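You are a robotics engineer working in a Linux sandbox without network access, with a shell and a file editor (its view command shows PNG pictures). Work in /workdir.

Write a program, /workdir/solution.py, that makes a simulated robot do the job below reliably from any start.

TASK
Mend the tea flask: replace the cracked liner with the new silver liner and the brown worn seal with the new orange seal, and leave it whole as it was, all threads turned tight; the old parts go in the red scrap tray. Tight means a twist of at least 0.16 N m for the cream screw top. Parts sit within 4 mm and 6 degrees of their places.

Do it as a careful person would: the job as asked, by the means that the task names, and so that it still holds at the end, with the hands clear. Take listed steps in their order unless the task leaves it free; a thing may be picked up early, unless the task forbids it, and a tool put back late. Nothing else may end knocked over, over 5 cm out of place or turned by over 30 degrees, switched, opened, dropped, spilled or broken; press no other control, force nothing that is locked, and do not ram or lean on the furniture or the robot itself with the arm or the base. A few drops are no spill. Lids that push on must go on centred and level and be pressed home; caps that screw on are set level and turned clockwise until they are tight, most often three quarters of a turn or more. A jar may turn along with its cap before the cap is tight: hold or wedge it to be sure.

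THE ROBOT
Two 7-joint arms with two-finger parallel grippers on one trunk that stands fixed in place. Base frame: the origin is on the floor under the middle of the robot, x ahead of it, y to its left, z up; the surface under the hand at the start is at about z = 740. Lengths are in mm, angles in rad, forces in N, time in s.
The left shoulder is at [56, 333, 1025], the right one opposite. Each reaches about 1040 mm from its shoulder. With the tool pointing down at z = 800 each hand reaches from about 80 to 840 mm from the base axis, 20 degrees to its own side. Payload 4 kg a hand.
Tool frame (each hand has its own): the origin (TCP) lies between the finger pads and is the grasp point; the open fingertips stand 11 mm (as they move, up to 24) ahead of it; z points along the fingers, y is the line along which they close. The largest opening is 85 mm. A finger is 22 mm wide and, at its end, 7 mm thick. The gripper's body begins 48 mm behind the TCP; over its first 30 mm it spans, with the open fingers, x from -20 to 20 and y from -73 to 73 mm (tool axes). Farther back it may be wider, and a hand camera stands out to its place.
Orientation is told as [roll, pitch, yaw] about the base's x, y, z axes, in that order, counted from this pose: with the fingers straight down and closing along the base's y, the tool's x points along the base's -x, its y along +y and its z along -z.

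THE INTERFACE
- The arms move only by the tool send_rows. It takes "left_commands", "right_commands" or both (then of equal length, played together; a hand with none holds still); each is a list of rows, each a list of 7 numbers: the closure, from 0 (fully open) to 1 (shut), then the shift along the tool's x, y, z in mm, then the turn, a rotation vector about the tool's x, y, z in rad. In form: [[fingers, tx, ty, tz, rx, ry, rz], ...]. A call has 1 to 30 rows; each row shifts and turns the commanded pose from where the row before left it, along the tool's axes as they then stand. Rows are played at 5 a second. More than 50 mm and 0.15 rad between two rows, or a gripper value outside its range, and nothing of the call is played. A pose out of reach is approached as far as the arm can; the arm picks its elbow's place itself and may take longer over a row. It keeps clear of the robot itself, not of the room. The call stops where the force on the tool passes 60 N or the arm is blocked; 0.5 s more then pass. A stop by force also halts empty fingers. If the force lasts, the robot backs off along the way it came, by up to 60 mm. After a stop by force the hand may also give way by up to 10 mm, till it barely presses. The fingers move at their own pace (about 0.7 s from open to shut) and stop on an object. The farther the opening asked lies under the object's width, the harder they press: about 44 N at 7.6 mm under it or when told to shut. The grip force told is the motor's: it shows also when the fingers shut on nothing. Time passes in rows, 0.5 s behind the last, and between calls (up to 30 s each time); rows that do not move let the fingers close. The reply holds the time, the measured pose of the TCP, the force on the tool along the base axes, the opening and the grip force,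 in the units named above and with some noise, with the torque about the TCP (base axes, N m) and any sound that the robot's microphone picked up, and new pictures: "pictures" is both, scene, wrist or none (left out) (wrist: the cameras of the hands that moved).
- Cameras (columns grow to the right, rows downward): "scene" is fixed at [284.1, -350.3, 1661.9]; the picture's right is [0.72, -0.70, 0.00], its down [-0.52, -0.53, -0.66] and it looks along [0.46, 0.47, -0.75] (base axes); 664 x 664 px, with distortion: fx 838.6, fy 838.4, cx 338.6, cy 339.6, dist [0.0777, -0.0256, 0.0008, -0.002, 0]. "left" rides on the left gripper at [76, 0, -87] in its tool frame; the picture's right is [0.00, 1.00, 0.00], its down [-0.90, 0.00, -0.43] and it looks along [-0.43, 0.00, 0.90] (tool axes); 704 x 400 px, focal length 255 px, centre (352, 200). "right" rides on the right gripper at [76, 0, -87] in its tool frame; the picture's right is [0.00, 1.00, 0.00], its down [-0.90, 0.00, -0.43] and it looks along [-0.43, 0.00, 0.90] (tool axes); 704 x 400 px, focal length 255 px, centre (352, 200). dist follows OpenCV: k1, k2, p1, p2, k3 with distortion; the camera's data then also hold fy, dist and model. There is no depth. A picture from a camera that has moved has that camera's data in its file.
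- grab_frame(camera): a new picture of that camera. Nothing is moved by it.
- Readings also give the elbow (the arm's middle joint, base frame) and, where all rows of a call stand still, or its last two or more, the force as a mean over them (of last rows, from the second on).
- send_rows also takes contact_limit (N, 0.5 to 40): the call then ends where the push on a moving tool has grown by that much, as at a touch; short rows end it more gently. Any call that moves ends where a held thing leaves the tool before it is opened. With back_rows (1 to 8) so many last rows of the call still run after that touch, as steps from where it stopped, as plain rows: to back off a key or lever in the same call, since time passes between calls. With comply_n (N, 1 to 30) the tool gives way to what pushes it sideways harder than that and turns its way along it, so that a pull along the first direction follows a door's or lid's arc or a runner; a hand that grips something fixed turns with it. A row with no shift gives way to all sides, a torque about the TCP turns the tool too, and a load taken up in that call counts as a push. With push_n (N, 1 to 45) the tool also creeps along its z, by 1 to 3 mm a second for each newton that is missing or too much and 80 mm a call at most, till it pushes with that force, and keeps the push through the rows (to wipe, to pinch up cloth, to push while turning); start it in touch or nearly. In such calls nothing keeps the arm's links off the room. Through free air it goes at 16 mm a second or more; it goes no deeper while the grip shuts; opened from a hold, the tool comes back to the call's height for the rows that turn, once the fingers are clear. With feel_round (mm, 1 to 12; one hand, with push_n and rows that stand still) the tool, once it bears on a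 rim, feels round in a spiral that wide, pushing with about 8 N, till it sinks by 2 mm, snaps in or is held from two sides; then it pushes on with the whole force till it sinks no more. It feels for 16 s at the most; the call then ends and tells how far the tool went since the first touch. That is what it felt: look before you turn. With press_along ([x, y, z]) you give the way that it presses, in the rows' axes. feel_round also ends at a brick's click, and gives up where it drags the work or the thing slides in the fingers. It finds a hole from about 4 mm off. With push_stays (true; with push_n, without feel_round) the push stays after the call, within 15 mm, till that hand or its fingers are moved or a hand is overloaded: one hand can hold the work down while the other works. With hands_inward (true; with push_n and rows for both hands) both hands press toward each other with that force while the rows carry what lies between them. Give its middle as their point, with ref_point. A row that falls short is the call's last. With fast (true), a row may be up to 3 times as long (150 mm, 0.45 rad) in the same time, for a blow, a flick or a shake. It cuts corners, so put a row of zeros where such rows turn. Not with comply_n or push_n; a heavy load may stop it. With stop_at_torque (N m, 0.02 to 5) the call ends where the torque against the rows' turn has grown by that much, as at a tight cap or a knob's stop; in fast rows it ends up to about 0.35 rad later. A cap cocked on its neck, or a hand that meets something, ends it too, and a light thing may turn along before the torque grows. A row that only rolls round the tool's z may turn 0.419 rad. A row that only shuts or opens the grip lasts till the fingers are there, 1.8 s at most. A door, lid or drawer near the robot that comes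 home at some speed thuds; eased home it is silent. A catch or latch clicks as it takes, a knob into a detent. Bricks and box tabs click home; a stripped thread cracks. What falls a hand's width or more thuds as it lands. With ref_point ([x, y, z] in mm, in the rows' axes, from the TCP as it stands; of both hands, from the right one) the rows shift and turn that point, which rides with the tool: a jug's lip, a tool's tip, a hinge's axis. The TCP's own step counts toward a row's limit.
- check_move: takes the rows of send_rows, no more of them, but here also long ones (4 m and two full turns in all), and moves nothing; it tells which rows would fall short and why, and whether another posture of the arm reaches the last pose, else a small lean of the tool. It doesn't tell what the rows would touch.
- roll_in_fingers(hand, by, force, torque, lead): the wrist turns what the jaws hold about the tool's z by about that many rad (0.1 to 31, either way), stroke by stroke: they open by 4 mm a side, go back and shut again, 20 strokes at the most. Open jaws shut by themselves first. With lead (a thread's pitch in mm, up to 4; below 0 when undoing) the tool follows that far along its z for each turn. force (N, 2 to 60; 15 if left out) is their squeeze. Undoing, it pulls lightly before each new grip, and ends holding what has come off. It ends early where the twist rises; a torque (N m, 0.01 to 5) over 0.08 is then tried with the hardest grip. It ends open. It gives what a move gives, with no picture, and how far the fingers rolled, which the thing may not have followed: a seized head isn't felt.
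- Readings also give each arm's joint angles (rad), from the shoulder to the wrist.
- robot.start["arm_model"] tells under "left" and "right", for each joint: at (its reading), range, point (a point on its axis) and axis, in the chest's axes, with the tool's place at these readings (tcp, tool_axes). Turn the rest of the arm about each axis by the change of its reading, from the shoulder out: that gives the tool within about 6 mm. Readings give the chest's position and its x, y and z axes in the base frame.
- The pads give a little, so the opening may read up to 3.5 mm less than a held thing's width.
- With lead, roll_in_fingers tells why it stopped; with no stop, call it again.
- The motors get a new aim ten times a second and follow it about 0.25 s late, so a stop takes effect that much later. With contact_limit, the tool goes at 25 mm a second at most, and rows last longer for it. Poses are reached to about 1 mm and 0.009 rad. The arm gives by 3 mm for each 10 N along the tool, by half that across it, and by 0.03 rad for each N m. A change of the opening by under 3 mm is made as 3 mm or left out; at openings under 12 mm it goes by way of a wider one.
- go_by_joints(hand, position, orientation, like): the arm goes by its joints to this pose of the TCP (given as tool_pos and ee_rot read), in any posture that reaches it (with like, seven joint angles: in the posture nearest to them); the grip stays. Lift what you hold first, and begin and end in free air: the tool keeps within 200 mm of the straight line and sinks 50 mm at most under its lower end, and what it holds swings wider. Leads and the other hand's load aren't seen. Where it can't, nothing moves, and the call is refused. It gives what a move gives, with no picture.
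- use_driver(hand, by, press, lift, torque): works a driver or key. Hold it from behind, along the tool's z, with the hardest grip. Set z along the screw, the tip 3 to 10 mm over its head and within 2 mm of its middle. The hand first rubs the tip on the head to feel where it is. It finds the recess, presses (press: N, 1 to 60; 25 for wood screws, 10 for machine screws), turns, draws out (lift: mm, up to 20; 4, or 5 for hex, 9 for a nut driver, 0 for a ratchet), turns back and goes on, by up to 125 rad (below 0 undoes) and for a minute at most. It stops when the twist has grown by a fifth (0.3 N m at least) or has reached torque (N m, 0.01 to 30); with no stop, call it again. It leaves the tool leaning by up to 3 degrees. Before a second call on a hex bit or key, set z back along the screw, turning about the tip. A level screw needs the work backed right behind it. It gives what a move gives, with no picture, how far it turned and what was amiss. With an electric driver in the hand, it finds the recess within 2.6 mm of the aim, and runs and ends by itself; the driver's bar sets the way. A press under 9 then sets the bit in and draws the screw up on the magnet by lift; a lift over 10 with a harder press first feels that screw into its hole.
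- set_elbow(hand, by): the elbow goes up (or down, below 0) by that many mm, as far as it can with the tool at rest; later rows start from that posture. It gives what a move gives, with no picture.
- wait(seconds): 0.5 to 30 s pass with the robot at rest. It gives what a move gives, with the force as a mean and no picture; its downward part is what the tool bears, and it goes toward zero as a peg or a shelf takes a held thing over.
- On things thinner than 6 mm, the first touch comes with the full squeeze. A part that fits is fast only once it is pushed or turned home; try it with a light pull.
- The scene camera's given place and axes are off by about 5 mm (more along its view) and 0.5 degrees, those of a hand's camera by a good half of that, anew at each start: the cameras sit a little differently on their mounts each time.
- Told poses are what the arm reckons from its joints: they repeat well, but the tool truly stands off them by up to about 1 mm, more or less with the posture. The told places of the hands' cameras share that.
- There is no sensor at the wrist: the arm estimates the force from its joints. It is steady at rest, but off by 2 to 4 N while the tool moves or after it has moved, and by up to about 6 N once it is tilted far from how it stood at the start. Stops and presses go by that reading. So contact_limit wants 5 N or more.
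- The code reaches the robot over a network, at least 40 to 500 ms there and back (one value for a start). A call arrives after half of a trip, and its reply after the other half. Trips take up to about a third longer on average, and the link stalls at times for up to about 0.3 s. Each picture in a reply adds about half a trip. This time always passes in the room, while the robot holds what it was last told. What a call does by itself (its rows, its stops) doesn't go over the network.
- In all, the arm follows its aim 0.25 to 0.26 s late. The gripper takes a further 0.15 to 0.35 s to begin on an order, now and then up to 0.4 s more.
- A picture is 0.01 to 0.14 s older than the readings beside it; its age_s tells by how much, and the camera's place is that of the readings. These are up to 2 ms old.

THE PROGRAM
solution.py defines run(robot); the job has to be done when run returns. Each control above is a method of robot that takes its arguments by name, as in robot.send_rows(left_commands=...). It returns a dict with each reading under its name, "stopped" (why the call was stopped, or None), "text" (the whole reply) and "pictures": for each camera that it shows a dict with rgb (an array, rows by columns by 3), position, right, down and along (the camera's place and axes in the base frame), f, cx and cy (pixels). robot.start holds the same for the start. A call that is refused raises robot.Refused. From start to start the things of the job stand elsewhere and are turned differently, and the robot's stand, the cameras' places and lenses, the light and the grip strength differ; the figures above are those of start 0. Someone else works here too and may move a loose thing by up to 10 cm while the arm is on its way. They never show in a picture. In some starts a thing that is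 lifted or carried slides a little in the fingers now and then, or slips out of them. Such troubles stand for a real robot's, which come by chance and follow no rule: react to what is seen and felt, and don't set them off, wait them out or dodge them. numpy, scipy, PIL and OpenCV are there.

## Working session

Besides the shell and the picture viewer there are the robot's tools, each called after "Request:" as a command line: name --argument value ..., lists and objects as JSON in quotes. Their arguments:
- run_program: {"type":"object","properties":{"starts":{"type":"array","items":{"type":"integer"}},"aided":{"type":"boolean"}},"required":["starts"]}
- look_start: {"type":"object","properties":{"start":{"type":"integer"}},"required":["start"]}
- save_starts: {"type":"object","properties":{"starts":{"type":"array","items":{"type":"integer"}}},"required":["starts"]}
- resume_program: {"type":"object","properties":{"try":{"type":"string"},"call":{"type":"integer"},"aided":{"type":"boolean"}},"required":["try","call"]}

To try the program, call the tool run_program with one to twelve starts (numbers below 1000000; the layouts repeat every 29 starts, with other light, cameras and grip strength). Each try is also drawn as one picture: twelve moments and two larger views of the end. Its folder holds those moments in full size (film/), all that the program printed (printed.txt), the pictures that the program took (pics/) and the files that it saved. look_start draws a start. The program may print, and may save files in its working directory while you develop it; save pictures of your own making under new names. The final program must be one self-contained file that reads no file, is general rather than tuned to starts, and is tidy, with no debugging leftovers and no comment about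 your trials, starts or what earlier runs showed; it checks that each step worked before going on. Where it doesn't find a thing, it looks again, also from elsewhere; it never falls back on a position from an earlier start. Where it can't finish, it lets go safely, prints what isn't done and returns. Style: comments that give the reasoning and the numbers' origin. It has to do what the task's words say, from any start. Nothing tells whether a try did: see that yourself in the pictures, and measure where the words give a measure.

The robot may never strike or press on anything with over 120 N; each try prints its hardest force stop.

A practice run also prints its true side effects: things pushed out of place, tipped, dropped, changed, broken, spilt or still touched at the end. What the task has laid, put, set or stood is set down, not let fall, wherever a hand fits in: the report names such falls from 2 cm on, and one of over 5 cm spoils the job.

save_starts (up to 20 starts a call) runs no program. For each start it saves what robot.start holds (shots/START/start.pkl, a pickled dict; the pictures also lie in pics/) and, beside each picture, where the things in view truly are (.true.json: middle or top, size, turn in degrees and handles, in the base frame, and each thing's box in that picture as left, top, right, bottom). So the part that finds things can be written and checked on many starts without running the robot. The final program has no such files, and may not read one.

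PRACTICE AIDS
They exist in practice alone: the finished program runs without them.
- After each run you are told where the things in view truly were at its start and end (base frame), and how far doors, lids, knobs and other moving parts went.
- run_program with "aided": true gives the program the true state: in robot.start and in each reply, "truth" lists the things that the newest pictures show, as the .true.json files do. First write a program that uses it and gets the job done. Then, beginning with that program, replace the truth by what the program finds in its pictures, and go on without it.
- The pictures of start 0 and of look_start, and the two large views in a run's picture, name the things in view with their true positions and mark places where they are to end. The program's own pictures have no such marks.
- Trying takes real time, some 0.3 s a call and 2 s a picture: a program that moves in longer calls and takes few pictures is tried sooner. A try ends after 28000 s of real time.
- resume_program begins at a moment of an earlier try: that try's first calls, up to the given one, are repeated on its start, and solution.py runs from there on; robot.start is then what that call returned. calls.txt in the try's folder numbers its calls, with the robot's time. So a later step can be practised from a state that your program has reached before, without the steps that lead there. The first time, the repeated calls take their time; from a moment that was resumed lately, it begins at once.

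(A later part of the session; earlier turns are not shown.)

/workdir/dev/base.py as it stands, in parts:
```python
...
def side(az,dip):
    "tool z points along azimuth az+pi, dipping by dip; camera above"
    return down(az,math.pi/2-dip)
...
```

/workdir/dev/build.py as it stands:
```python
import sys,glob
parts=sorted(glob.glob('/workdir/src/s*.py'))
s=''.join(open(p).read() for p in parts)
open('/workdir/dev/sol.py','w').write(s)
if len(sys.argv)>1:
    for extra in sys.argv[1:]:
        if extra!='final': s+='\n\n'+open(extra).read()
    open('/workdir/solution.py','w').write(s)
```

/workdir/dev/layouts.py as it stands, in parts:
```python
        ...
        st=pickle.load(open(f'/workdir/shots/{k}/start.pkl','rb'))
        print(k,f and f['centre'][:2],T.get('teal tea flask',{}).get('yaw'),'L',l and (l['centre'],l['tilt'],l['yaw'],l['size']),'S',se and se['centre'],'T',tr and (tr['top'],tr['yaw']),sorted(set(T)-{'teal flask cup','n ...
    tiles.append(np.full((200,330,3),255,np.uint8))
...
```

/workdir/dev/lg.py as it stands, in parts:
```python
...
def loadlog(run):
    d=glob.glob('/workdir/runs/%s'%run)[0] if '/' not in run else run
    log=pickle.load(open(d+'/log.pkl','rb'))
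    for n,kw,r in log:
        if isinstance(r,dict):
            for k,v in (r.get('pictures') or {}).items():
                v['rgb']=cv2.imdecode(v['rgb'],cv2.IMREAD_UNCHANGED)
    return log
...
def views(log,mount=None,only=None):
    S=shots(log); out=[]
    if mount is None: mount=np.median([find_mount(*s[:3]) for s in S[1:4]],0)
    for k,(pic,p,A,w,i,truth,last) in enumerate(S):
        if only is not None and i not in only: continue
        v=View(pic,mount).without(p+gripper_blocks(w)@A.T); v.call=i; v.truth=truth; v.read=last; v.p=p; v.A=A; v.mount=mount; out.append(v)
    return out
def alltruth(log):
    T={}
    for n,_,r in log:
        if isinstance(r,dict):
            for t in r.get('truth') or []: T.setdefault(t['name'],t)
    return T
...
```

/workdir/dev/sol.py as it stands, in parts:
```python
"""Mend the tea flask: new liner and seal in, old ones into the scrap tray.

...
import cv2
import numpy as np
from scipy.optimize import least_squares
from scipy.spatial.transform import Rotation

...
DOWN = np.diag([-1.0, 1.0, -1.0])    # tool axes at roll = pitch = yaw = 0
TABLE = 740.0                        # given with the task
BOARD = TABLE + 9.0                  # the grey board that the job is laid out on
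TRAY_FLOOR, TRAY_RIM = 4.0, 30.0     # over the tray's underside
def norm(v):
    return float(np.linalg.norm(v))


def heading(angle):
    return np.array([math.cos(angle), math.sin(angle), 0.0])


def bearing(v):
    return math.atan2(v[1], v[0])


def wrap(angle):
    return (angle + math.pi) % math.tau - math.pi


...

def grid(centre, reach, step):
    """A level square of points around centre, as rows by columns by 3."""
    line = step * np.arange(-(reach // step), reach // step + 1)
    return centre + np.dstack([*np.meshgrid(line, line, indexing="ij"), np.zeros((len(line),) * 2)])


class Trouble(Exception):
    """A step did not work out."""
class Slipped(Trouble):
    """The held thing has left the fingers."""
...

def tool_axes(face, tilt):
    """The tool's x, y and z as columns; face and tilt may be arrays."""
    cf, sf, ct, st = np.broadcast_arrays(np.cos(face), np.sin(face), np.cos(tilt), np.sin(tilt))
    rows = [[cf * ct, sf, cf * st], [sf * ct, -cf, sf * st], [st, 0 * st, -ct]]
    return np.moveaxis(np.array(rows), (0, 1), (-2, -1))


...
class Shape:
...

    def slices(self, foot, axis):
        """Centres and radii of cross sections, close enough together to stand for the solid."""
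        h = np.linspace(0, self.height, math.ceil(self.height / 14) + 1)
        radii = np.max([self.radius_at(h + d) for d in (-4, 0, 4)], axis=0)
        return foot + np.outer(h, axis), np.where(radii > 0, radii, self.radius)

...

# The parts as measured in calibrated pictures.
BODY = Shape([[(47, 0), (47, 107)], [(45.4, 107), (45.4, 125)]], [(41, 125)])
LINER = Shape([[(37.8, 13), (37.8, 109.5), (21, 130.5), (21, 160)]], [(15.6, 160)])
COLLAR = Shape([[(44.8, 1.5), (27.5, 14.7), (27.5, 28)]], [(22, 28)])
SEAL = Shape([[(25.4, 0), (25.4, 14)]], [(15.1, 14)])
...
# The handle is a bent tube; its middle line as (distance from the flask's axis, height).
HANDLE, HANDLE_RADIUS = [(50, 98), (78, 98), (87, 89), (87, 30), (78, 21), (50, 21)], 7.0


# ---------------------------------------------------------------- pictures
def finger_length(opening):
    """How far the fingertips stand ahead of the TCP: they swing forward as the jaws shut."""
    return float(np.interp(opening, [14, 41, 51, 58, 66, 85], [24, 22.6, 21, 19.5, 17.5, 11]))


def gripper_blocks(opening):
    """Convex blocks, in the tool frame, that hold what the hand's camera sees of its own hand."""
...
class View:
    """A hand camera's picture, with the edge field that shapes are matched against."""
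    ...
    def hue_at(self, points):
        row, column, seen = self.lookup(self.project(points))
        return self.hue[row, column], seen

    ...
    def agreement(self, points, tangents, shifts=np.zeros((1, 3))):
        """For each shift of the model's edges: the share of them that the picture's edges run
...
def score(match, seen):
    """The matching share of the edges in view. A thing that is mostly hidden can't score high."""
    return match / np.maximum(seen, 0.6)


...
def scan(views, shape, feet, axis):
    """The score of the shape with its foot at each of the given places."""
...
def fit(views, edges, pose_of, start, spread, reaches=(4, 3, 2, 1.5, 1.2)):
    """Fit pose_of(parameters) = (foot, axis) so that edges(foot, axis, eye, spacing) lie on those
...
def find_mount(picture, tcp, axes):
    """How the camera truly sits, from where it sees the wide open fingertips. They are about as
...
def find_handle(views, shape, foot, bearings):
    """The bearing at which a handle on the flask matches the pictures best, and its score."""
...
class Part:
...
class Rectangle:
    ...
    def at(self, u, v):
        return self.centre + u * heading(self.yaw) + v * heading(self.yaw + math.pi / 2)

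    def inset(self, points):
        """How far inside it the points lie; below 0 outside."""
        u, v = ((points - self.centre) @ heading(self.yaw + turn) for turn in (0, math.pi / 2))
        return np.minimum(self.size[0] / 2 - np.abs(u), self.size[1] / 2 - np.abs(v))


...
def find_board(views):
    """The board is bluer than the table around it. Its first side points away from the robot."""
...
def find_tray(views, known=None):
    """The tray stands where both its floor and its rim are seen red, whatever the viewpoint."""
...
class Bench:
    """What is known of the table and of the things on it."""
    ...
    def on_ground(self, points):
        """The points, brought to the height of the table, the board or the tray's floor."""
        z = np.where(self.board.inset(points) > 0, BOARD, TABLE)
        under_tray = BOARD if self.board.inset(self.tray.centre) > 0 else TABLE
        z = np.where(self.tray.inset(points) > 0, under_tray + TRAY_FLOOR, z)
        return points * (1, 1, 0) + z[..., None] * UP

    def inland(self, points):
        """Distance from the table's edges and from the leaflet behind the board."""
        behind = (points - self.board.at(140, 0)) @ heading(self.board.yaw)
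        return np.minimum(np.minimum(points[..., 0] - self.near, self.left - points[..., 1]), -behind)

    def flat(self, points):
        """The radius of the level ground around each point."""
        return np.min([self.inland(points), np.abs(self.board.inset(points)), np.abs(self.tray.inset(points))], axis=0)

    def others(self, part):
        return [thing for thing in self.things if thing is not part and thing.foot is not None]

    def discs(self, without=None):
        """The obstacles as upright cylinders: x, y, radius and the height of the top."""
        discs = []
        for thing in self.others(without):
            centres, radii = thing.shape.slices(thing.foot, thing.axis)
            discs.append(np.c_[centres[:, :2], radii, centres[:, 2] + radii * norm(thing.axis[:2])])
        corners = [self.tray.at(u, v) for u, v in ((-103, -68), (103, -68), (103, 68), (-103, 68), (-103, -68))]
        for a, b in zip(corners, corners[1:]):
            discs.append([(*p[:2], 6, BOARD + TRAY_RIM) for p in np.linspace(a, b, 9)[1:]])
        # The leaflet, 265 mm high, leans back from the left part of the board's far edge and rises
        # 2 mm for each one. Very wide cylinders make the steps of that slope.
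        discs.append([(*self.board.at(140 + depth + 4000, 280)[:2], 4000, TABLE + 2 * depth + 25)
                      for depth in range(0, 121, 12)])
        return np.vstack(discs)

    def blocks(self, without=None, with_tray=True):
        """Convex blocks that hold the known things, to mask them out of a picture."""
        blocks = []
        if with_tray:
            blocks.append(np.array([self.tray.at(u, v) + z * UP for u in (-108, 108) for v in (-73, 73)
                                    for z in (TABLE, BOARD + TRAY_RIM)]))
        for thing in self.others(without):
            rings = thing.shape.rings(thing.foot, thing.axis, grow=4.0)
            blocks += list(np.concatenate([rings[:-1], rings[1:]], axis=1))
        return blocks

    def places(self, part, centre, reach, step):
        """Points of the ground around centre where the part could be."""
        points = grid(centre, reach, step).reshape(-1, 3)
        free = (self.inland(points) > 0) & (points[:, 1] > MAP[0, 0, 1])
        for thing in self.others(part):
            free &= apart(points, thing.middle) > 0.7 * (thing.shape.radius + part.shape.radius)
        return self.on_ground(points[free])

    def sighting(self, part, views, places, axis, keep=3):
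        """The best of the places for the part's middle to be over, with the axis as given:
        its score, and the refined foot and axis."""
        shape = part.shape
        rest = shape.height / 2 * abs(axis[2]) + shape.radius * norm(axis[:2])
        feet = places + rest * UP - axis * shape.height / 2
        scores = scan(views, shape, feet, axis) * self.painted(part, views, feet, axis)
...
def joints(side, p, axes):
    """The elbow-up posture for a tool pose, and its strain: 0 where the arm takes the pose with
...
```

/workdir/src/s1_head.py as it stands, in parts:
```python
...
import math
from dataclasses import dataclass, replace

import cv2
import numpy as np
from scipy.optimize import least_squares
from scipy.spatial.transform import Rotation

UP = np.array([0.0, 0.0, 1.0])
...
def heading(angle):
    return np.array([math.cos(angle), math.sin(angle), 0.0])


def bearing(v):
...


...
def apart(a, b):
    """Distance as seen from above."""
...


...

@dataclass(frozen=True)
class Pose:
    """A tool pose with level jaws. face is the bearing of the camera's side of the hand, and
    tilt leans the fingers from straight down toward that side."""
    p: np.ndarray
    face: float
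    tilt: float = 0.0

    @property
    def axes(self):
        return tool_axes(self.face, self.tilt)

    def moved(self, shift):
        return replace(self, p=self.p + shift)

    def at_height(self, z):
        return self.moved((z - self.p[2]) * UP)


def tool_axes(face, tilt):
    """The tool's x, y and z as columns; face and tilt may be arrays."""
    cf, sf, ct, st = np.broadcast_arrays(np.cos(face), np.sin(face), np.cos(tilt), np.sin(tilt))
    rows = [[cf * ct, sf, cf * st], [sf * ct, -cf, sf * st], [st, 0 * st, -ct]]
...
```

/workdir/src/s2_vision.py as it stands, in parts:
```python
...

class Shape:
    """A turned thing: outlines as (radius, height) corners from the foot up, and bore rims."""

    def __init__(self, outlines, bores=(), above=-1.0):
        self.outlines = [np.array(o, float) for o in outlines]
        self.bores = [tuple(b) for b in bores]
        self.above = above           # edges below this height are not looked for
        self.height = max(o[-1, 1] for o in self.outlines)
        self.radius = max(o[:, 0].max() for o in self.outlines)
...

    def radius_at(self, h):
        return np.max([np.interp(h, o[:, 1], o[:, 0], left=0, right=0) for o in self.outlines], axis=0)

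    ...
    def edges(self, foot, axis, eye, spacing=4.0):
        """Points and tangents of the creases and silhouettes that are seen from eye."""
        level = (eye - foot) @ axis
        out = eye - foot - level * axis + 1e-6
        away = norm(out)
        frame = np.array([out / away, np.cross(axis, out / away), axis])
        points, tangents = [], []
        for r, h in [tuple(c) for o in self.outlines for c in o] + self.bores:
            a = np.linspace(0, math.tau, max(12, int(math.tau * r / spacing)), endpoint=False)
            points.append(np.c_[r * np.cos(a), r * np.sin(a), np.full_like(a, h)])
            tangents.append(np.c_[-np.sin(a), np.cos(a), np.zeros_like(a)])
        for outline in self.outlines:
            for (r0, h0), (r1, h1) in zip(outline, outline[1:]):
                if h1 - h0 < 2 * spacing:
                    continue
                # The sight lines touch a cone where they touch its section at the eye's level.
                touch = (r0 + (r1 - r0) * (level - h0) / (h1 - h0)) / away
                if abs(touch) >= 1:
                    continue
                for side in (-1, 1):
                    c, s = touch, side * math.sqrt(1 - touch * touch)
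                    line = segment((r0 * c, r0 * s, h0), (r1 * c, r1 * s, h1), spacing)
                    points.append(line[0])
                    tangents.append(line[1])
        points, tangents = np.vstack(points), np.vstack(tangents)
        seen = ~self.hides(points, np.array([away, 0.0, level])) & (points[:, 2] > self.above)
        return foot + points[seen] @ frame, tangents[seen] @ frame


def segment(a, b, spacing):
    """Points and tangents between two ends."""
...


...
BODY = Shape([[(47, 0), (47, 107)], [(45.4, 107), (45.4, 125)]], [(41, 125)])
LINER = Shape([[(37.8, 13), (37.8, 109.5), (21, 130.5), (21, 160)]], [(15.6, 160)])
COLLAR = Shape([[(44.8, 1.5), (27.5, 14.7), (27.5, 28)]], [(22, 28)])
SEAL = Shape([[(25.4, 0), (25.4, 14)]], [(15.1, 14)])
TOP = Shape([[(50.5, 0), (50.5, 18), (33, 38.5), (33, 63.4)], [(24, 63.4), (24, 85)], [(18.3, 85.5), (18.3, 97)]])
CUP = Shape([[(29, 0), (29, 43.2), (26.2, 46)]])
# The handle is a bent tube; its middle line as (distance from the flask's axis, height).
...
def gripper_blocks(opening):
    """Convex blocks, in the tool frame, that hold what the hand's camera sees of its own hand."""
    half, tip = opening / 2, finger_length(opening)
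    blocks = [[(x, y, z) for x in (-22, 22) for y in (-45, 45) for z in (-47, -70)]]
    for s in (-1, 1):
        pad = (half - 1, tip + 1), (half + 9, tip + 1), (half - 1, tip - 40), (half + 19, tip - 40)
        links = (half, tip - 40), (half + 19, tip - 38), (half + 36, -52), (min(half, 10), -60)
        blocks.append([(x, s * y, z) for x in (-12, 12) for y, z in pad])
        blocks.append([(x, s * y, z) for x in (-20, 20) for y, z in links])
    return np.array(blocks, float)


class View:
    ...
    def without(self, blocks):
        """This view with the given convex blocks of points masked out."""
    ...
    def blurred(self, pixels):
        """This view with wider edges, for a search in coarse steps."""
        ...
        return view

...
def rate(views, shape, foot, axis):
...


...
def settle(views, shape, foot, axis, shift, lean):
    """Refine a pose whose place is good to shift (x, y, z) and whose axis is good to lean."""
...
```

View /tmp/m.png

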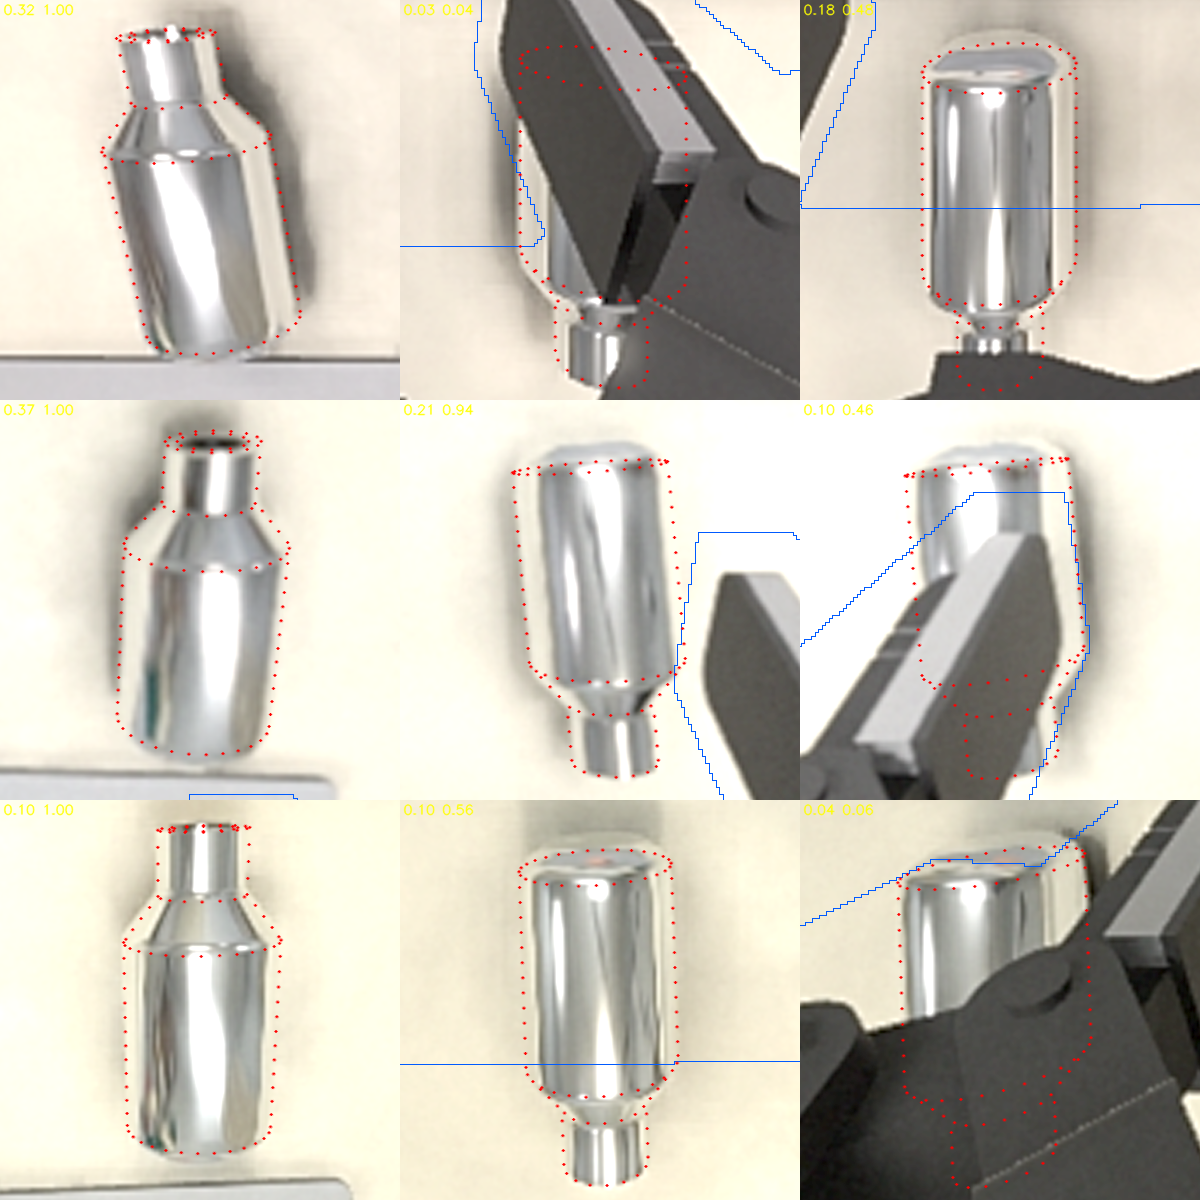

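```bash
cd /workdir; python3 - <<'E'
p='src/s2_vision.py'; s=open(p).read()
s=s.replace("for x in (-22, 22) for y in (-45, 45) for z in (-47, -70)]]","for x in (-30, 30) for y in (-45, 45) for z in (-60, -75)]]")
old=s[s.index("class Shape:"):s.index("    def radius_at")]
new='''@dataclass(frozen=True)
class Shape:
    """A turned thing: outlines as (radius, height) corners from the foot up, and bore rims."""
    outlines: list
    bores: list
    mirror: bool = False
    above: float = -1.0              # edges below this height are not looked for

    @cached_property
    def height(self):
        return max(outline[-1][1] for outline in self.outlines)

    @cached_property
    def radius(self):
        return max(r for outline in self.outlines for r, _ in outline)

    def plus(self, other, at):
        """This shape with another one on the same axis, its foot at the given height."""
        *outlines, bores = ([(r, h + at) for r, h in corners] for corners in (*other.outlines, other.bores))
        return Shape(self.outlines + outlines, self.bores + bores)

'''
s=s.replace(old,new)
s=s.replace('''        return np.max([np.interp(h, o[:, 1], o[:, 0], left=0, right=0) for o in self.outlines], axis=0)''',
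'''        return np.max([np.interp(h, *np.transpose(o)[::-1], left=0, right=0) for o in self.outlines], axis=0)''')
s=s.replace("[tuple(c) for o in self.outlines for c in o] + self.bores","sum(self.outlines, self.bores)")
old=s[s.index("                for side in (-1, 1):\n                    c, s"):s.index("        points, tangents = np.vstack(points), np.vstack(tangents)\n        seen")]
new='''                angles = [math.acos(touch), -math.acos(touch)]
                if self.mirror and r0 == r1 and abs(axis[2]) < 0.3:
                    # A lying mirror shows the table at its sides, up to a sharp horizon.
                    angles += [bearing(frame @ UP) / 2 + side * math.pi / 4 for side in (-1, 1)]
                for a in angles:
                    line = segment(r0 * heading(a) + h0 * UP, r1 * heading(a) + h1 * UP, spacing)
                    points.append(line[0])
                    tangents.append(line[1])
'''
s=s.replace(old,new)
s=s.replace("(21, 160)]], [(15.6, 160)])","(21, 160)]], [(15.6, 160)], mirror=True)")
s=s.replace('''TOP = Shape([[(50.5, 0), (50.5, 18), (33, 38.5), (33, 63.4)], [(24, 63.4), (24, 85)], [(18.3, 85.5), (18.3, 97)]])''',
'''TOP = Shape([[(50.5, 0), (50.5, 18), (33, 38.5), (33, 63.4)], [(24, 63.4), (24, 85)],
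             [(18.3, 85.5), (18.3, 97)]], [])''')
s=s.replace("(26.2, 46)]])","(26.2, 46)]], [])")
open(p,'w').write(s)
p='src/s1_head.py'; s=open(p).read()
s=s.replace("from dataclasses import dataclass, replace\n","from dataclasses import dataclass, replace\nfrom functools import cached_property\n").replace("from scipy.optimize import least_squares\n","")
open(p,'w').write(s)
E
python3 dev/build.py; cd dev; cat > /tmp/a.py <<'E'
import sys,time; sys.path.insert(0,'/workdir/dev')
from lg import *
FULL=BODY.plus(TOP,112).plus(CUP,175)
for d in sorted(glob.glob('/workdir/runs/026_*')):
    log=loadlog(d); t0=time.time(); vs=views(log); T=alltruth(log); V=vs[0:4]
    board=find_board(V); tray=find_tray(V); B=Bench(V,board,tray)
    tb=T['grey painted board']; tt=T['scrap']
    o=[d[-7:],board.centre[:2]-tb['centre'][:2],'edges %.0f %.0f'%(B.near,B.left)]
    for n,part in (('teal flask cup',Part('f',FULL,None,colour=is_teal)),('new orange seal',Part('s',SEAL,None,colour=is_orange)),('new silver liner',Part('l',LINER,None))):
        t0=time.time(); true=np.array(T[n]['centre']); W=[v.without(B.blocks()).blurred(0.8) for v in V]
        pl=B.places(part,board.centre,650,4.); near=apart(pl,true)<30
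        a=B.sighting(part,W,pl[near],UP); b=B.sighting(part,W,pl[~near],UP); 
        f,ax=settle(W,part.shape,a[1],UP,(4,4,1),0.005); f2,ax2=settle(W,part.shape,b[1],UP,(4,4,1),0.005)
        W=[v.without(B.blocks()) for v in V]
        if n!='new silver liner': part.foot,part.axis=f,ax; B.things.append(part)
    o.append('%.2f/%.2f -> %.2f/%.2f %s'%(a[0],b[0],rate(W,part.shape,f,ax),rate(W,part.shape,f2,ax2),(f-true)[:2].round(1)))
    t0=time.time(); W=[v.without(B.blocks()).blurred(2.) for v in V]; pl=B.places(part,board.centre,650,8.)
    R=sorted([B.sighting(part,W,pl,heading(a)) for a in np.radians(np.arange(0,360,12))],key=lambda r:-r[0]); W=[v.without(B.blocks()) for v in V]
    for r in R[:3]:
        f,ax=settle(W,LINER,r[1],r[2],(6,6,1),0.1); o.append('%.2f->%.2f %s %.0f'%(r[0],rate(W,LINER,f,ax),(f+80*ax-true)[:2].round(0),np.degrees(bearing(ax))))
    print(*o,'%.1fs'%(time.time()-t0),sep=' | ')
E
python3 /tmp/a.py
```

```text
start13 | [ 0. -1.] | edges 278 835 | 0.37/0.14 -> 0.41/0.11 [-0.4 -2.9] | 0.22->0.14 [-167. -664.] 169 | 0.20->0.24 [ -57. -680.] 85 | 0.20->0.23 [ -56. -671.] -98 | 16.0s
start14 | [1. 0.] | edges 327 736 | 0.38/0.22 -> 0.47/0.18 [ 0.3 -0.5] | 0.29->0.33 [ -91. -450.] 2 | 0.22->0.28 [ -81. -437.] 173 | 0.21->0.23 [-133. -282.] 89 | 14.1s
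start16 | [ 0. -2.] | edges 279 834 | 0.47/0.17 -> 0.51/0.18 [ 2.3 -3.3] | 0.22->0.22 [ -10. -399.] 1 | 0.21->0.24 [ 139. -391.] -84 | 0.18->0.21 [ 140. -396.] 89 | 15.5s
start21 | [0. 0.] | edges 229 735 | 0.34/0.18 -> 0.45/0.11 [0.4 0. ] | 0.21->0.06 [-109. -640.] -179 | 0.19->0.23 [   8. -624.] -89 | 0.18->0.18 [-109. -642.] 178 | 16.1s
start22 | [-1.  0.] | edges 328 786 | 0.34/0.15 -> 0.41/0.13 [-0.2  1.4] | 0.24->0.27 [-114. -551.] -1 | 0.20->0.26 [-104. -542.] 172 | 0.19->0.21 [-154. -572.] -95 | 16.5s
start23 | [-3.  0.] | edges 178 686 | 0.35/0.11 -> 0.47/0.10 [ 0.2 -0.7] | 0.22->0.27 [-135. -607.] -90 | 0.21->0.29 [-137. -611.] -87 | 0.19->0.19 [-134. -605.] -108 | 15.7s
start26 | [-4. -4.] | edges 227 835 | 0.41/0.11 -> 0.45/0.12 [ 0.2 -0.2] | 0.19->0.15 [  61. -574.] 177 | 0.18->0.20 [ 177. -555.] -91 | 0.16->0.24 [  40. -535.] 172 | 15.9s
_start3 | [-3.  2.] | edges 177 685 | 0.07/0.19 -> 0.09/0.19 [ 26.8 -15.5] | 0.32->0.45 [-1.  0.] -180 | 0.27->0.28 [ 0. 11.] 169 | 0.25->0.34 [-1. -2.] -174 | 16.4s
_start5 | [-1.  1.] | edges 276 735 | 0.37/0.20 -> 0.42/0.21 [2.6 0.3] | 0.27->0.32 [-452. -775.] -119 | 0.22->0.27 [-112. -378.] -1 | 0.21->0.25 [-464. -799.] -125 | 17.5s
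_start7 | [ 0. -1.] | edges 329 786 | 0.06/0.24 -> 0.07/0.24 [-14.3  -8.9] | 0.32->0.44 [2. 0.] -176 | 0.29->0.25 [ 165. -551.] -2 | 0.29->0.31 [ 1. -6.] -168 | 16.8s
_start8 | [-1.  0.] | edges 227 834 | 0.47/0.13 -> 0.52/0.20 [-0.9  0.3] | 0.17->0.19 [ 106. -700.] -89 | 0.15->0.22 [ 101. -700.] -96 | 0.15->0.22 [ 100. -707.] 85 | 15.1s
_start9 | [ 1. -2.] | edges 226 884 | 0.14/0.20 -> 0.15/0.20 [-6.3  8.2] | 0.25->0.35 [-3. -1.] -179 | 0.23->0.24 [-0.  1.] 169 | 0.22->0.26 [-1. -7.] -168 | 16.3s
```

```bash
cd /workdir; python3 - <<'E'
p='src/s1_head.py'; s=open(p).read()
old=s[s.index("@dataclass(frozen=True)\nclass Pose:"):s.index("def tool_axes")]
new='''@dataclass(frozen=True)
class Pose:
    """A tool pose with level jaws, or an array of them. face is the bearing of the camera's side
    of the hand, and tilt leans the fingers from straight down toward that side."""
    p: np.ndarray
    face: float
    tilt: float = 0.0

    @property
    def axes(self):
        return tool_axes(self.face, self.tilt)

    def __getitem__(self, index):
        return Pose(self.p[index], self.face[index], self.tilt[index])

    def moved(self, shift):
        return replace(self, p=self.p + shift)

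    def at_height(self, z):
        return self.moved((z - self.p[..., 2:]) * UP)


'''
s=s.replace(old,new)
s=s.replace('''    return np.array([math.cos(angle), math.sin(angle), 0.0])''','''    return np.stack([np.cos(angle), np.sin(angle), np.zeros_like(angle)], axis=-1)''')
s=s.replace('''    return math.atan2(v[1], v[0])''','''    return np.arctan2(v[..., 1], v[..., 0])''')
s=s.replace('''def grid(centre''','''def every(*lists):
    """All combinations of the lists' entries, as one flat array for each list."""
    return [a.ravel() for a in np.meshgrid(*lists, indexing="ij")]


def grid(centre''')
s=s.replace("import numpy as np\n","import numpy as np\nfrom scipy.ndimage import maximum_filter1d\n")
open(p,'w').write(s)
E
cat > src/s3_hand.py <<'E'


# ---------------------------------------------------------------- arms

# From robot.start["arm_model"]: the shoulders, the links, and the limits of the wrist's joints.
SHOULDER = {"left": np.array([60.0, 330.0, 1025.0]), "right": np.array([60.0, -330.0, 1025.0])}
UPPER_ARM, FOREARM, WRIST_TO_TCP = 421.0, 314.0, 309.5
FOLDED, STRETCHED = 260.0, 722.0     # shoulder to wrist, some 15 mm inside the elbow's range
WRIST_BEND, WRIST_ROLL = 2.04, 3.05
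REST = [0.0] * 6                     # a row that doesn't move


def posture(side, pose):
    """The elbow-up joint angles for a pose, and their strain: 0 where the arm takes the pose with
    ease, 1 at the border of what it can do."""
    axes = pose.axes
    wrist = pose.p - WRIST_TO_TCP * axes[..., 2] - SHOULDER[side]
    span = np.linalg.norm(wrist, axis=-1)
    d = np.clip(span, FOLDED, STRETCHED)
    swing = bearing(wrist)
    elbow = np.arccos((d * d - UPPER_ARM ** 2 - FOREARM ** 2) / (2 * UPPER_ARM * FOREARM))
    lift = np.arccos(wrist[..., 2] / span) - np.arcsin(FOREARM * np.sin(elbow) / d)
    forearm = tool_axes(swing, math.pi - lift - elbow) * (-1, -1, 1)
    m = np.swapaxes(forearm, -1, -2) @ (axes * (-1, -1, 1))
    first, last = np.arctan2(m[..., 1, 2], m[..., 0, 2]), np.arctan2(m[..., 2, 1], -m[..., 2, 0])
    bend = np.arccos(np.clip(m[..., 2, 2], -1, 1))
    if side == "left":
        angles = [-swing, lift, 0 * swing, elbow, first, bend, last]
    else:
        # The right hand points across the table, which it does best with its wrist bent backward.
        angles = [swing, lift, 0 * swing, elbow, wrap(math.pi - first), -bend, wrap(math.pi - last)]
    # The rolls strain less than their limit says: the arm eases them by swinging its elbow.
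    roll = np.maximum(np.abs(angles[4]), np.abs(angles[6]))
    strain = np.max([(span - STRETCHED) / 60 + 1, (FOLDED - span) / 60 + 1, (bend - WRIST_BEND) / 0.4 + 1.1,
                     (roll - WRIST_ROLL) / 1.2 + 0.8, 0 * span], axis=0)
    return np.stack(angles, axis=-1), strain


def gripper_balls(opening):
    """The hand, its camera and the wrist as balls: x, y, z in the tool frame, and radius."""
    half, tip = opening / 2, finger_length(opening)
    finger = np.array([(0, half + 3, tip - 11, 11), (0, half + 8, tip - 28, 13),
                       (0, half + 14, tip - 48, 20), (0, half / 2 + 31, -62, 21)])
    body = [(0, 0, -70, 22), (0, 0, -105, 44), (0, 0, -155, 46), (0, 0, -210, 50), (0, 0, -265, 52),
            (0, 0, -320, 55), (80, 0, -98, 34), (58, 0, -180, 42)]
    return np.vstack([finger, finger * (1, -1, 1, 1), body])


class Hand:
    """One arm with its gripper and camera."""

    def __init__(self, robot, side):
        self.robot, self.side = robot, side
        self.reading = robot.start
        self.closure = 1 - min(self.opening / 85, 1)
        self.face = bearing(self.axes[:, 0])
        self.mount = np.zeros(6)

    @property
    def p(self):
        return np.array(self.reading[self.side + "_tool_pos"], float)

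    @property
    def axes(self):
        return Rotation.from_euler("xyz", self.reading[self.side + "_ee_rot"]).as_matrix() @ DOWN

    @property
    def opening(self):
        return self.reading[self.side + "_gripper_width"]

    @property
    def pose(self):
        """The measured pose, its face counted on from the last one asked for."""
        axes = self.axes
        face = self.face + wrap(bearing(axes[:, 1]) + math.pi / 2 - self.face)
        return Pose(self.p, face, math.atan2(axes[2, 0], -axes[2, 2]))

    @property
    def balls(self):
        balls = gripper_balls(self.opening)
        return np.c_[self.p + balls[:, :3] @ self.axes.T, balls[:, 3]]

    def outward(self, points):
        """The face that twists the wrist least at these points."""
        return bearing(points - SHOULDER[self.side])

    def strain(self, pose):
        return posture(self.side, pose)[1]

    def call(self, control, **arguments):
        """Use one of the robot's controls. Returns why it stopped early, if it did."""
        self.reading = getattr(self.robot, control)(**arguments)
        stopped = self.reading["stopped"]
        if stopped and "left the tool" in stopped:
            raise Slipped(stopped)
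        return stopped

    def send(self, rows, **options):
        for i in range(0, len(rows), 30):
            batch = [[self.closure, *map(float, row)] for row in rows[i:i + 30]]
            stopped = self.call("send_rows", **{self.side + "_commands": batch}, **options)
            if stopped:
                return stopped
        return None

    def rows(self, path, step):
        """Rows from the measured pose through the poses of path, and one at rest to settle."""
        p, axes, rows = self.p, self.axes, []
        for pose in path:
            turn = Rotation.from_matrix(axes.T @ pose.axes).as_rotvec()
            count = max(1, math.ceil(norm(pose.p - p) / step), math.ceil(norm(turn) / 0.14))
            for _ in range(count):
                rows.append([*(axes.T @ (pose.p - p) / count), *(turn / count)])
                axes = axes @ Rotation.from_rotvec(turn / count).as_matrix()
            p = pose.p
        self.face = path[-1].face
        return rows + [REST]

    def go(self, *path, step=38.0):
        stopped = self.send(self.rows(path, step))
        if stopped:
            raise Trouble(f"the {self.side} hand was stopped: {stopped}")
        if norm(self.p - path[-1].p) > 10:
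            raise Trouble(f"the {self.side} hand fell short of its aim")

    def rise(self, by, step=20.0):
        self.go(self.pose.moved(by * UP), step=step)

    def feel(self, pose, limit=6.0):
        """Move toward pose till something is touched; True if so. The force reading wanders by
        up to 4 N, so a touch counts only when a second push gets no farther."""
        while self.send(self.rows([pose], 5.0), contact_limit=limit):
            touch = self.p
            if not self.send(self.rows([pose], 2.5), contact_limit=6.0):
                break
            if norm(self.p - touch) < 1.5:
                return True
        return False

    def jaws(self, opening):
        closure = 1 - min(opening / 85, 1)
        if closure != self.closure or abs(opening - self.opening) > 3:
            self.closure = closure
            self.send([REST])

    def roll(self, by, **options):
        stopped = self.call("roll_in_fingers", hand=self.side, by=by, **options)
        self.face = self.pose.face
        return stopped

    def lift_elbow(self):
        """Turning the tool swings the elbow aside, till the wrist runs out of range."""
        if abs(self.reading[self.side + "_joint angles"][2]) > 0.6:
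            self.call("set_elbow", hand=self.side, by=300)

    def unwind(self, pose, ready_for=None):
        """Go to pose by the joints, into the posture that suits it or the pose ready_for. Both
        ends must be in free air."""
        orientation = Rotation.from_matrix(pose.axes @ DOWN).as_euler("xyz")
        self.call("go_by_joints", hand=self.side, position=pose.p.tolist(), orientation=orientation.tolist(),
                  like=posture(self.side, ready_for or pose)[0].tolist())
        self.face = pose.face

    def shoot(self):
        """A picture, with the pose and the opening that it was taken at."""
        return self.robot.grab_frame(camera=self.side)["pictures"][self.side], self.p, self.axes, self.opening

    def view(self, picture, p, axes, opening):
        return View(picture, self.mount).without(p + gripper_blocks(opening) @ axes.T)


# ---------------------------------------------------------------- ways over the table

CLEARANCE = 14.0                     # the arm cuts corners by up to 10 mm


def headroom(probes, discs, poses, margin):
    """For each pose, the least TCP height at which the probes (balls in the tool frame) stay
    margin clear of the discs (upright cylinders: x, y, radius, top)."""
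    heights = []
    r = probes[:, 3:]
    for p, axes in zip(poses.p, poses.axes):
        q = probes[:, :3] @ axes.T
        near = discs[apart(discs, p) - discs[:, 2] < (np.hypot(q[:, 0], q[:, 1]) + r[:, 0]).max() + margin]
        gap = np.maximum(apart((p + q)[:, None], near) - near[:, 2] - margin, 0)
        need = near[:, 3] + margin + np.sqrt(np.maximum(r * r - gap * gap, 0)) - q[:, 2:]
        heights.append(need[gap <= r].max(initial=0.0))
    return np.array(heights)


def effort(hand, poses, rise):
    """How awkward the poses are, and the way up from them by rise. Over 20 they can't be taken."""
    strain = np.maximum(hand.strain(poses), hand.strain(poses.moved(rise * UP)))
    twist = np.abs(poses.face - hand.outward(poses.p))
    return 20 * (strain > 0.92) + 4 * np.maximum(strain - 0.4, 0) + 0.3 * twist + np.abs(poses.tilt)


def easiest(hand, poses, costs, probes, discs, rise=75.0):
    """The index of the pose that is easiest to take and leaves room around the hand."""
    costs = costs + effort(hand, poses, rise)
    shortlist = np.argsort(costs)[:300]
    short = poses[shortlist]
    tight, snug = (headroom(probes, discs, short, margin) - short.p[:, 2] for margin in (3, 22))
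    costs = costs[shortlist] + np.clip(2 * tight, 0, 20) + 0.7 * (snug > 0)
    if costs.min() >= 20:
        raise Trouble(f"the {hand.side} hand has no way to get there")
    return shortlist[costs.argmin()]


def route(hand, goal, probes, discs, inland, cruise):
    """Poses that lead over and around the discs to goal, or to as low above it as is clear.

    A load stays low and inland, so that it comes to no harm if it slips. An empty hand rises
    toward the height cruise, clear of whatever may have been moved."""
    start = hand.pose
    turn = max(abs(goal.face - start.face), abs(goal.tilt - start.tilt))

    def by_way_of(via):
        corners = np.array([start.p, via, goal.p])
        marks = np.r_[0, np.cumsum(apart(corners[1:], corners[:-1]) + 1e-3)]
        t = np.linspace(0, 1, 3 * math.ceil(max(marks[2] / 34, turn / 0.12)) + 1)
        done, to_go = t * marks[2], (1 - t) * marks[2]
        path = Pose(np.array([np.interp(done, marks, c) for c in corners.T]).T,
                    start.face + t * (goal.face - start.face), start.tilt + t * (goal.tilt - start.tilt))
        need = headroom(probes, discs, path, CLEARANCE)
        z = np.max([maximum_filter1d(need, 7, mode="nearest"), start.p[2] - 2.5 * done, goal.p[2] - 2.5 * to_go,
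                    np.minimum(cruise, np.minimum(start.p[2] + 1.5 * done, goal.p[2] + 1.5 * to_go))], axis=0)
        path = path.at_height(z[:, None])[::3]
        cost = marks[2] + 1e4 * max(hand.strain(path).max() - 0.92, 0)
        if not cruise:
            cost += marks[2] * np.mean((z - TABLE)[::3] / 40 + np.maximum(130 - inland(path.p), 0) / 30)
        return cost, [path[i] for i in range(len(path.p))] + [goal.at_height(max(goal.p[2], need[-1]))]

    middle = (start.p + goal.p) / 2
    vias = grid(middle, 240, 80).reshape(-1, 3) if apart(start.p, goal.p) > 40 else [middle]
    return min(map(by_way_of, vias), key=lambda way: way[0])[1]
E
rm src/s4_hand.py; git mv 2>/dev/null; mv src/s3_world.py src/s4_world.py; python3 - <<'E'
p='/workdir/src/s4_world.py'; s=open(p).read()
old=s[s.index("@dataclass(frozen=True)\nclass Grip:"):s.index("@dataclass(frozen=True)\nclass Rectangle:")]
new='''@dataclass(frozen=True)
class Grip:
    """A way to hold a part."""
    height: float                    # of the fingertips over its foot; lying, of the TCP along it
    width: float                     # what the jaws read when they hold it
    opening: float                   # of the jaws before and after
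    shut: float = 0.0                # the opening asked while it is held
    aside: float = 0.0               # of the TCP from the part's axis, along the jaws
    tilts: tuple = (0.0, 0.1, 0.2, 0.3, 0.4, 0.5, 0.6, 0.7, 0.8, 0.9)

    def poses(self, part, faces, tilts):
        if not part.upright:
            # The camera faces the part's upper end, so that pitching the hand up stands it up.
            faces = faces + wrap(bearing(part.axis) - faces)
            return Pose(np.tile(part.foot + self.height * part.axis, (len(faces), 1)), faces, tilts)
        # A tilted finger, 22 mm wide, reaches lowest with its corner.
        height = self.height + finger_length(self.width) * np.cos(tilts) + 11 * np.sin(tilts)
        return Pose(part.foot + np.outer(height, part.axis) + self.aside * heading(faces - math.pi / 2), faces, tilts)


@dataclass(eq=False)
class Part:
    name: str
    shape: Shape
    grip: Grip
    lying_grip: Grip = None
    seat: float = 0.0                # height of its foot in the whole flask
    colour: object = None            # a test that the hue of its upper end passes
    handle: float = None             # the bearing of its handle, if it has one
    foot: np.ndarray = None          # None while it is in the hand or its place isn't known
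    axis: np.ndarray = None

    @property
    def middle(self):
        return self.foot + self.axis * self.shape.height / 2

    @property
    def upright(self):
        # Standing half on the board's edge leans a part by 0.2 rad at the most.
        return self.axis[2] > math.cos(0.45)

    @property
    def solids(self):
        """The shapes that fill its room, each with its foot and axis."""
        solids = [(self.shape, self.foot, self.axis)]
        if self.handle is not None:
            solids.append((HANDLE_ROOM, self.foot + 71 * heading(self.handle), self.axis))
        return solids

    @property
    def discs(self):
        slices = [shape.slices(foot, axis) for shape, foot, axis in self.solids]
        return np.vstack([np.c_[c[:, :2], r, c[:, 2] + r * norm(self.axis[:2])] for c, r in slices])

    @property
    def blocks(self):
        """Convex blocks that hold it, to mask it out of a picture."""
        rings = [shape.rings(foot, axis, grow=4.0) for shape, foot, axis in self.solids]
        return [block for r in rings for block in np.concatenate([r[:-1], r[1:]], axis=1)]


'''
s=s.replace(old,new)
old=s[s.index("    def discs(self, without=None):"):]
new='''    def discs(self, without=None):
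        """The obstacles as upright cylinders: x, y, radius and the height of the top."""
        discs = [thing.discs for thing in self.others(without)]
        for a, b in self.tray.sides():
            discs.append([(*p[:2], 4, BOARD + TRAY_RIM) for p in np.linspace(a, b, 11)[1:]])
        # The leaflet, 265 mm high, leans back from the left part of the board's far edge and rises
        # 2 mm for each one. Very wide cylinders make the steps of that slope.
        discs.append([(*self.board.at(140 + depth + 4000, 280)[:2], 4000, TABLE + 2 * depth + 25)
                      for depth in range(0, 121, 12)])
        return np.vstack(discs)

    def unexplained(self, view, part):
        """The view with all the known things masked out but the part."""
        blocks = [block for thing in self.others(part) for block in thing.blocks]
        for rectangle, top in ((self.board, BOARD), (self.tray, BOARD + TRAY_RIM)):
            for a, b in rectangle.sides():
                posts = np.linspace(a, b, 9)[:, None] + np.outer((TABLE, top), UP)
                blocks += list(np.concatenate([posts[:-1], posts[1:]], axis=1))
        return view.without(blocks)

    def places(self, part, centre, reach, step):
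        """Points of the ground around centre that the part's middle could be over."""
        points = grid(centre, reach, step).reshape(-1, 3)
        free = (self.inland(points) > 0) & (apart(points, SHOULDER["left"]) < 950)
        for thing in self.others(part):
            free &= apart(points, thing.middle) > 0.7 * (thing.shape.radius + part.shape.radius)
        return self.on_ground(points[free])

    def sight(self, part, views, centre, reach, axes, ruled_out=()):
        """The best match for the part on the ground around centre, with about one of the axes:
        its score, foot and axis."""
        shape = part.shape
        views = [self.unexplained(view, part) for view in views]
        distance = min(view.eye[2] for view in views) - TABLE - shape.height / 2
        guesses = []
        for axis in axes:
            step = distance / (90 if abs(axis[2]) > 0.9 else 50)         # 3 and 5 pixels
            places = self.places(part, centre, reach, step)
            for place in ruled_out:
                places = places[apart(places, place) > 25]
            if len(places):
                feet = places + shape.rest(axis) * UP - axis * shape.height / 2
                wide = [view.blurred(0.3 * step * view.f / distance) for view in views]
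                scores = scan(wide, shape, feet, axis) * painted(part, views, feet, axis)
                guesses.append((scores.max(), feet[scores.argmax()], axis))
        found = [(0.0, None, None)]
        for _, foot, axis in sorted(guesses, key=lambda guess: -guess[0])[:4]:
            level = self.flat(foot) > shape.radius and abs(axis[2]) > 0.9
            foot, axis = settle(views, shape, foot, axis, (4, 4, 0.3 if level else 3), 0.003 if level else 0.08)
            found.append((rate(views, shape, foot, axis) * painted(part, views, foot[None], axis)[0], foot, axis))
        return max(found, key=lambda item: item[0])


def painted(part, views, feet, axis):
    """1 for the feet at which the part's upper end shows its colour, less where it doesn't."""
    if part.colour is None:
        return np.ones(len(feet))
    rings = part.shape.rings(np.zeros(3), axis, grow=-5.0)
    ring = rings[-1] if axis[2] > -0.5 else rings[0]
    right, seen = np.zeros((2, len(feet)))
    for view in views:
        hue, shown = view.hue_at(feet[:, None] + ring)
        right += (part.colour(hue) & shown).sum(1)
        seen += shown.sum(1)
    return np.clip(0.3 + 1.4 * right / np.maximum(seen, 1), 0, 1)
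'''
s=s.replace(old,new)
s=s.replace('''    def inset(self, points):''','''    def sides(self):
        u, v = np.array(self.size) / 2
        corners = [self.at(-u, -v), self.at(u, -v), self.at(u, v), self.at(-u, v)]
        return list(zip(corners, corners[1:] + corners[:1]))

    def inset(self, points):''')
open(p,'w').write(s)
p='/workdir/src/s2_vision.py'; s=open(p).read()
s=s.replace('''    def slices(self''','''    def rest(self, axis):
        """The height of its middle over the ground that it rests on with this axis."""
        return max(r * norm(axis[:2]) + (self.height / 2 - h) * axis[2]
                   for outline in self.outlines for r, h in [(0, 0), *outline])

    def slices(self''')
s=s.replace('''(78, 21), (50, 21)], 7.0
''','''(78, 21), (50, 21)], 7.0
HANDLE_ROOM = Shape([[(24, 0), (24, 105)]], [])
''')
s=s.replace("COLLAR = Shape([[(44.8, 1.5),","COLLAR = Shape([[(44.8, 1.5),")
open(p,'w').write(s)
E
cat > src/s5_skills.py <<'E'


# ---------------------------------------------------------------- taking and putting

FACES = np.linspace(-1.8, 1.8, 13)   # tried to either side of the outward one
CRUISE = 990.0                       # the fingertips then pass over the whole flask
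LYING = list(heading(np.radians(np.arange(0.0, 360, 12))))
# With this tilt the camera looks straight down; three such pictures show the whole table.
SURVEY = [Pose(np.array([x, y, 1110.0]), 0.0, 0.45) for x, y in ((540, 560), (560, 280), (520, -20))]
SECOND_SURVEY = [Pose(np.array([x, y, 1060.0]), face, 0.3)
                 for x, y, face in ((470, -20, -1.4), (560, 200, 0.6), (520, 420, -0.9), (430, 600, 1.2))]


@dataclass(frozen=True)
class Goal:
    """Places for a part's foot, what speaks against each, and where its handle is to point."""
    places: np.ndarray
    costs: np.ndarray = 0.0
    handle: float = None


@dataclass(frozen=True)
class Hold:
    """A part in the hand: its foot, axis and outline in the tool frame."""
    part: Part
    grip: Grip
    foot: np.ndarray
    axis: np.ndarray
    probes: np.ndarray
    handle: float                    # the handle's bearing less the hand's face

    @classmethod
    def of(cls, part, grip, p, axes):
        rings = np.vstack([np.vstack([*shape.rings(foot, axis)[::2], foot]) for shape, foot, axis in part.solids])
        handle = None if part.handle is None else part.handle - bearing(axes[:, 1]) - math.pi / 2
        return cls(part, grip, (part.foot - p) @ axes, part.axis @ axes,
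                   np.c_[(rings - p) @ axes, np.zeros(len(rings))], handle)

    def standing(self, places, faces):
        """The poses that stand the part upright on the places."""
        tilts = np.full_like(faces, math.atan2(self.axis[0], -self.axis[2]))
        return Pose(places - tool_axes(faces, tilts) @ self.foot, faces, tilts)

    def options(self, hand, goal):
        """All the poses that stand the part on one of the goal's places, with the places' indices."""
        index, offsets = every(np.arange(len(goal.places)), FACES if goal.handle is None else [0.0])
        faces = hand.outward(goal.places[index]) + offsets
        if goal.handle is not None:
            faces += wrap(goal.handle - self.handle - faces)
        return self.standing(goal.places[index], faces), index


def sure(part):
    """The score from which a match is the part. A mirror shows only half of its edges."""
    return 0.3 if part.shape.mirror else 0.4


class Handling:
    """The left hand's ways to find, take and put the parts."""

    def __init__(self, robot, flask, stack):
        self.hand, self.helper = Hand(robot, "left"), Hand(robot, "right")
        self.bench = None
        self.flask, self.stack = flask, stack
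        self.held = None
        self.ruled_out = []          # places where a match from afar proved false
        self.restack()

    def restack(self):
        self.flask.shape = BODY
        for part in self.stack:
            self.flask.shape = self.flask.shape.plus(part.shape, part.seat)

    # -- getting about

    def obstacles(self, without=None):
        balls = self.helper.balls
        return np.vstack([self.bench.discs(without), np.c_[balls[:, :2], balls[:, 3], balls[:, 2] + balls[:, 3]]])

    def probes(self, opening=None):
        balls = gripper_balls(opening or self.hand.opening)
        return np.vstack([balls, self.held.probes]) if self.held else balls

    def travel(self, goal, hand=None):
        """Bring a hand to goal, or as low above it as is clear."""
        if hand is self.helper:
            probes, discs = gripper_balls(hand.opening), self.bench.discs()
        else:
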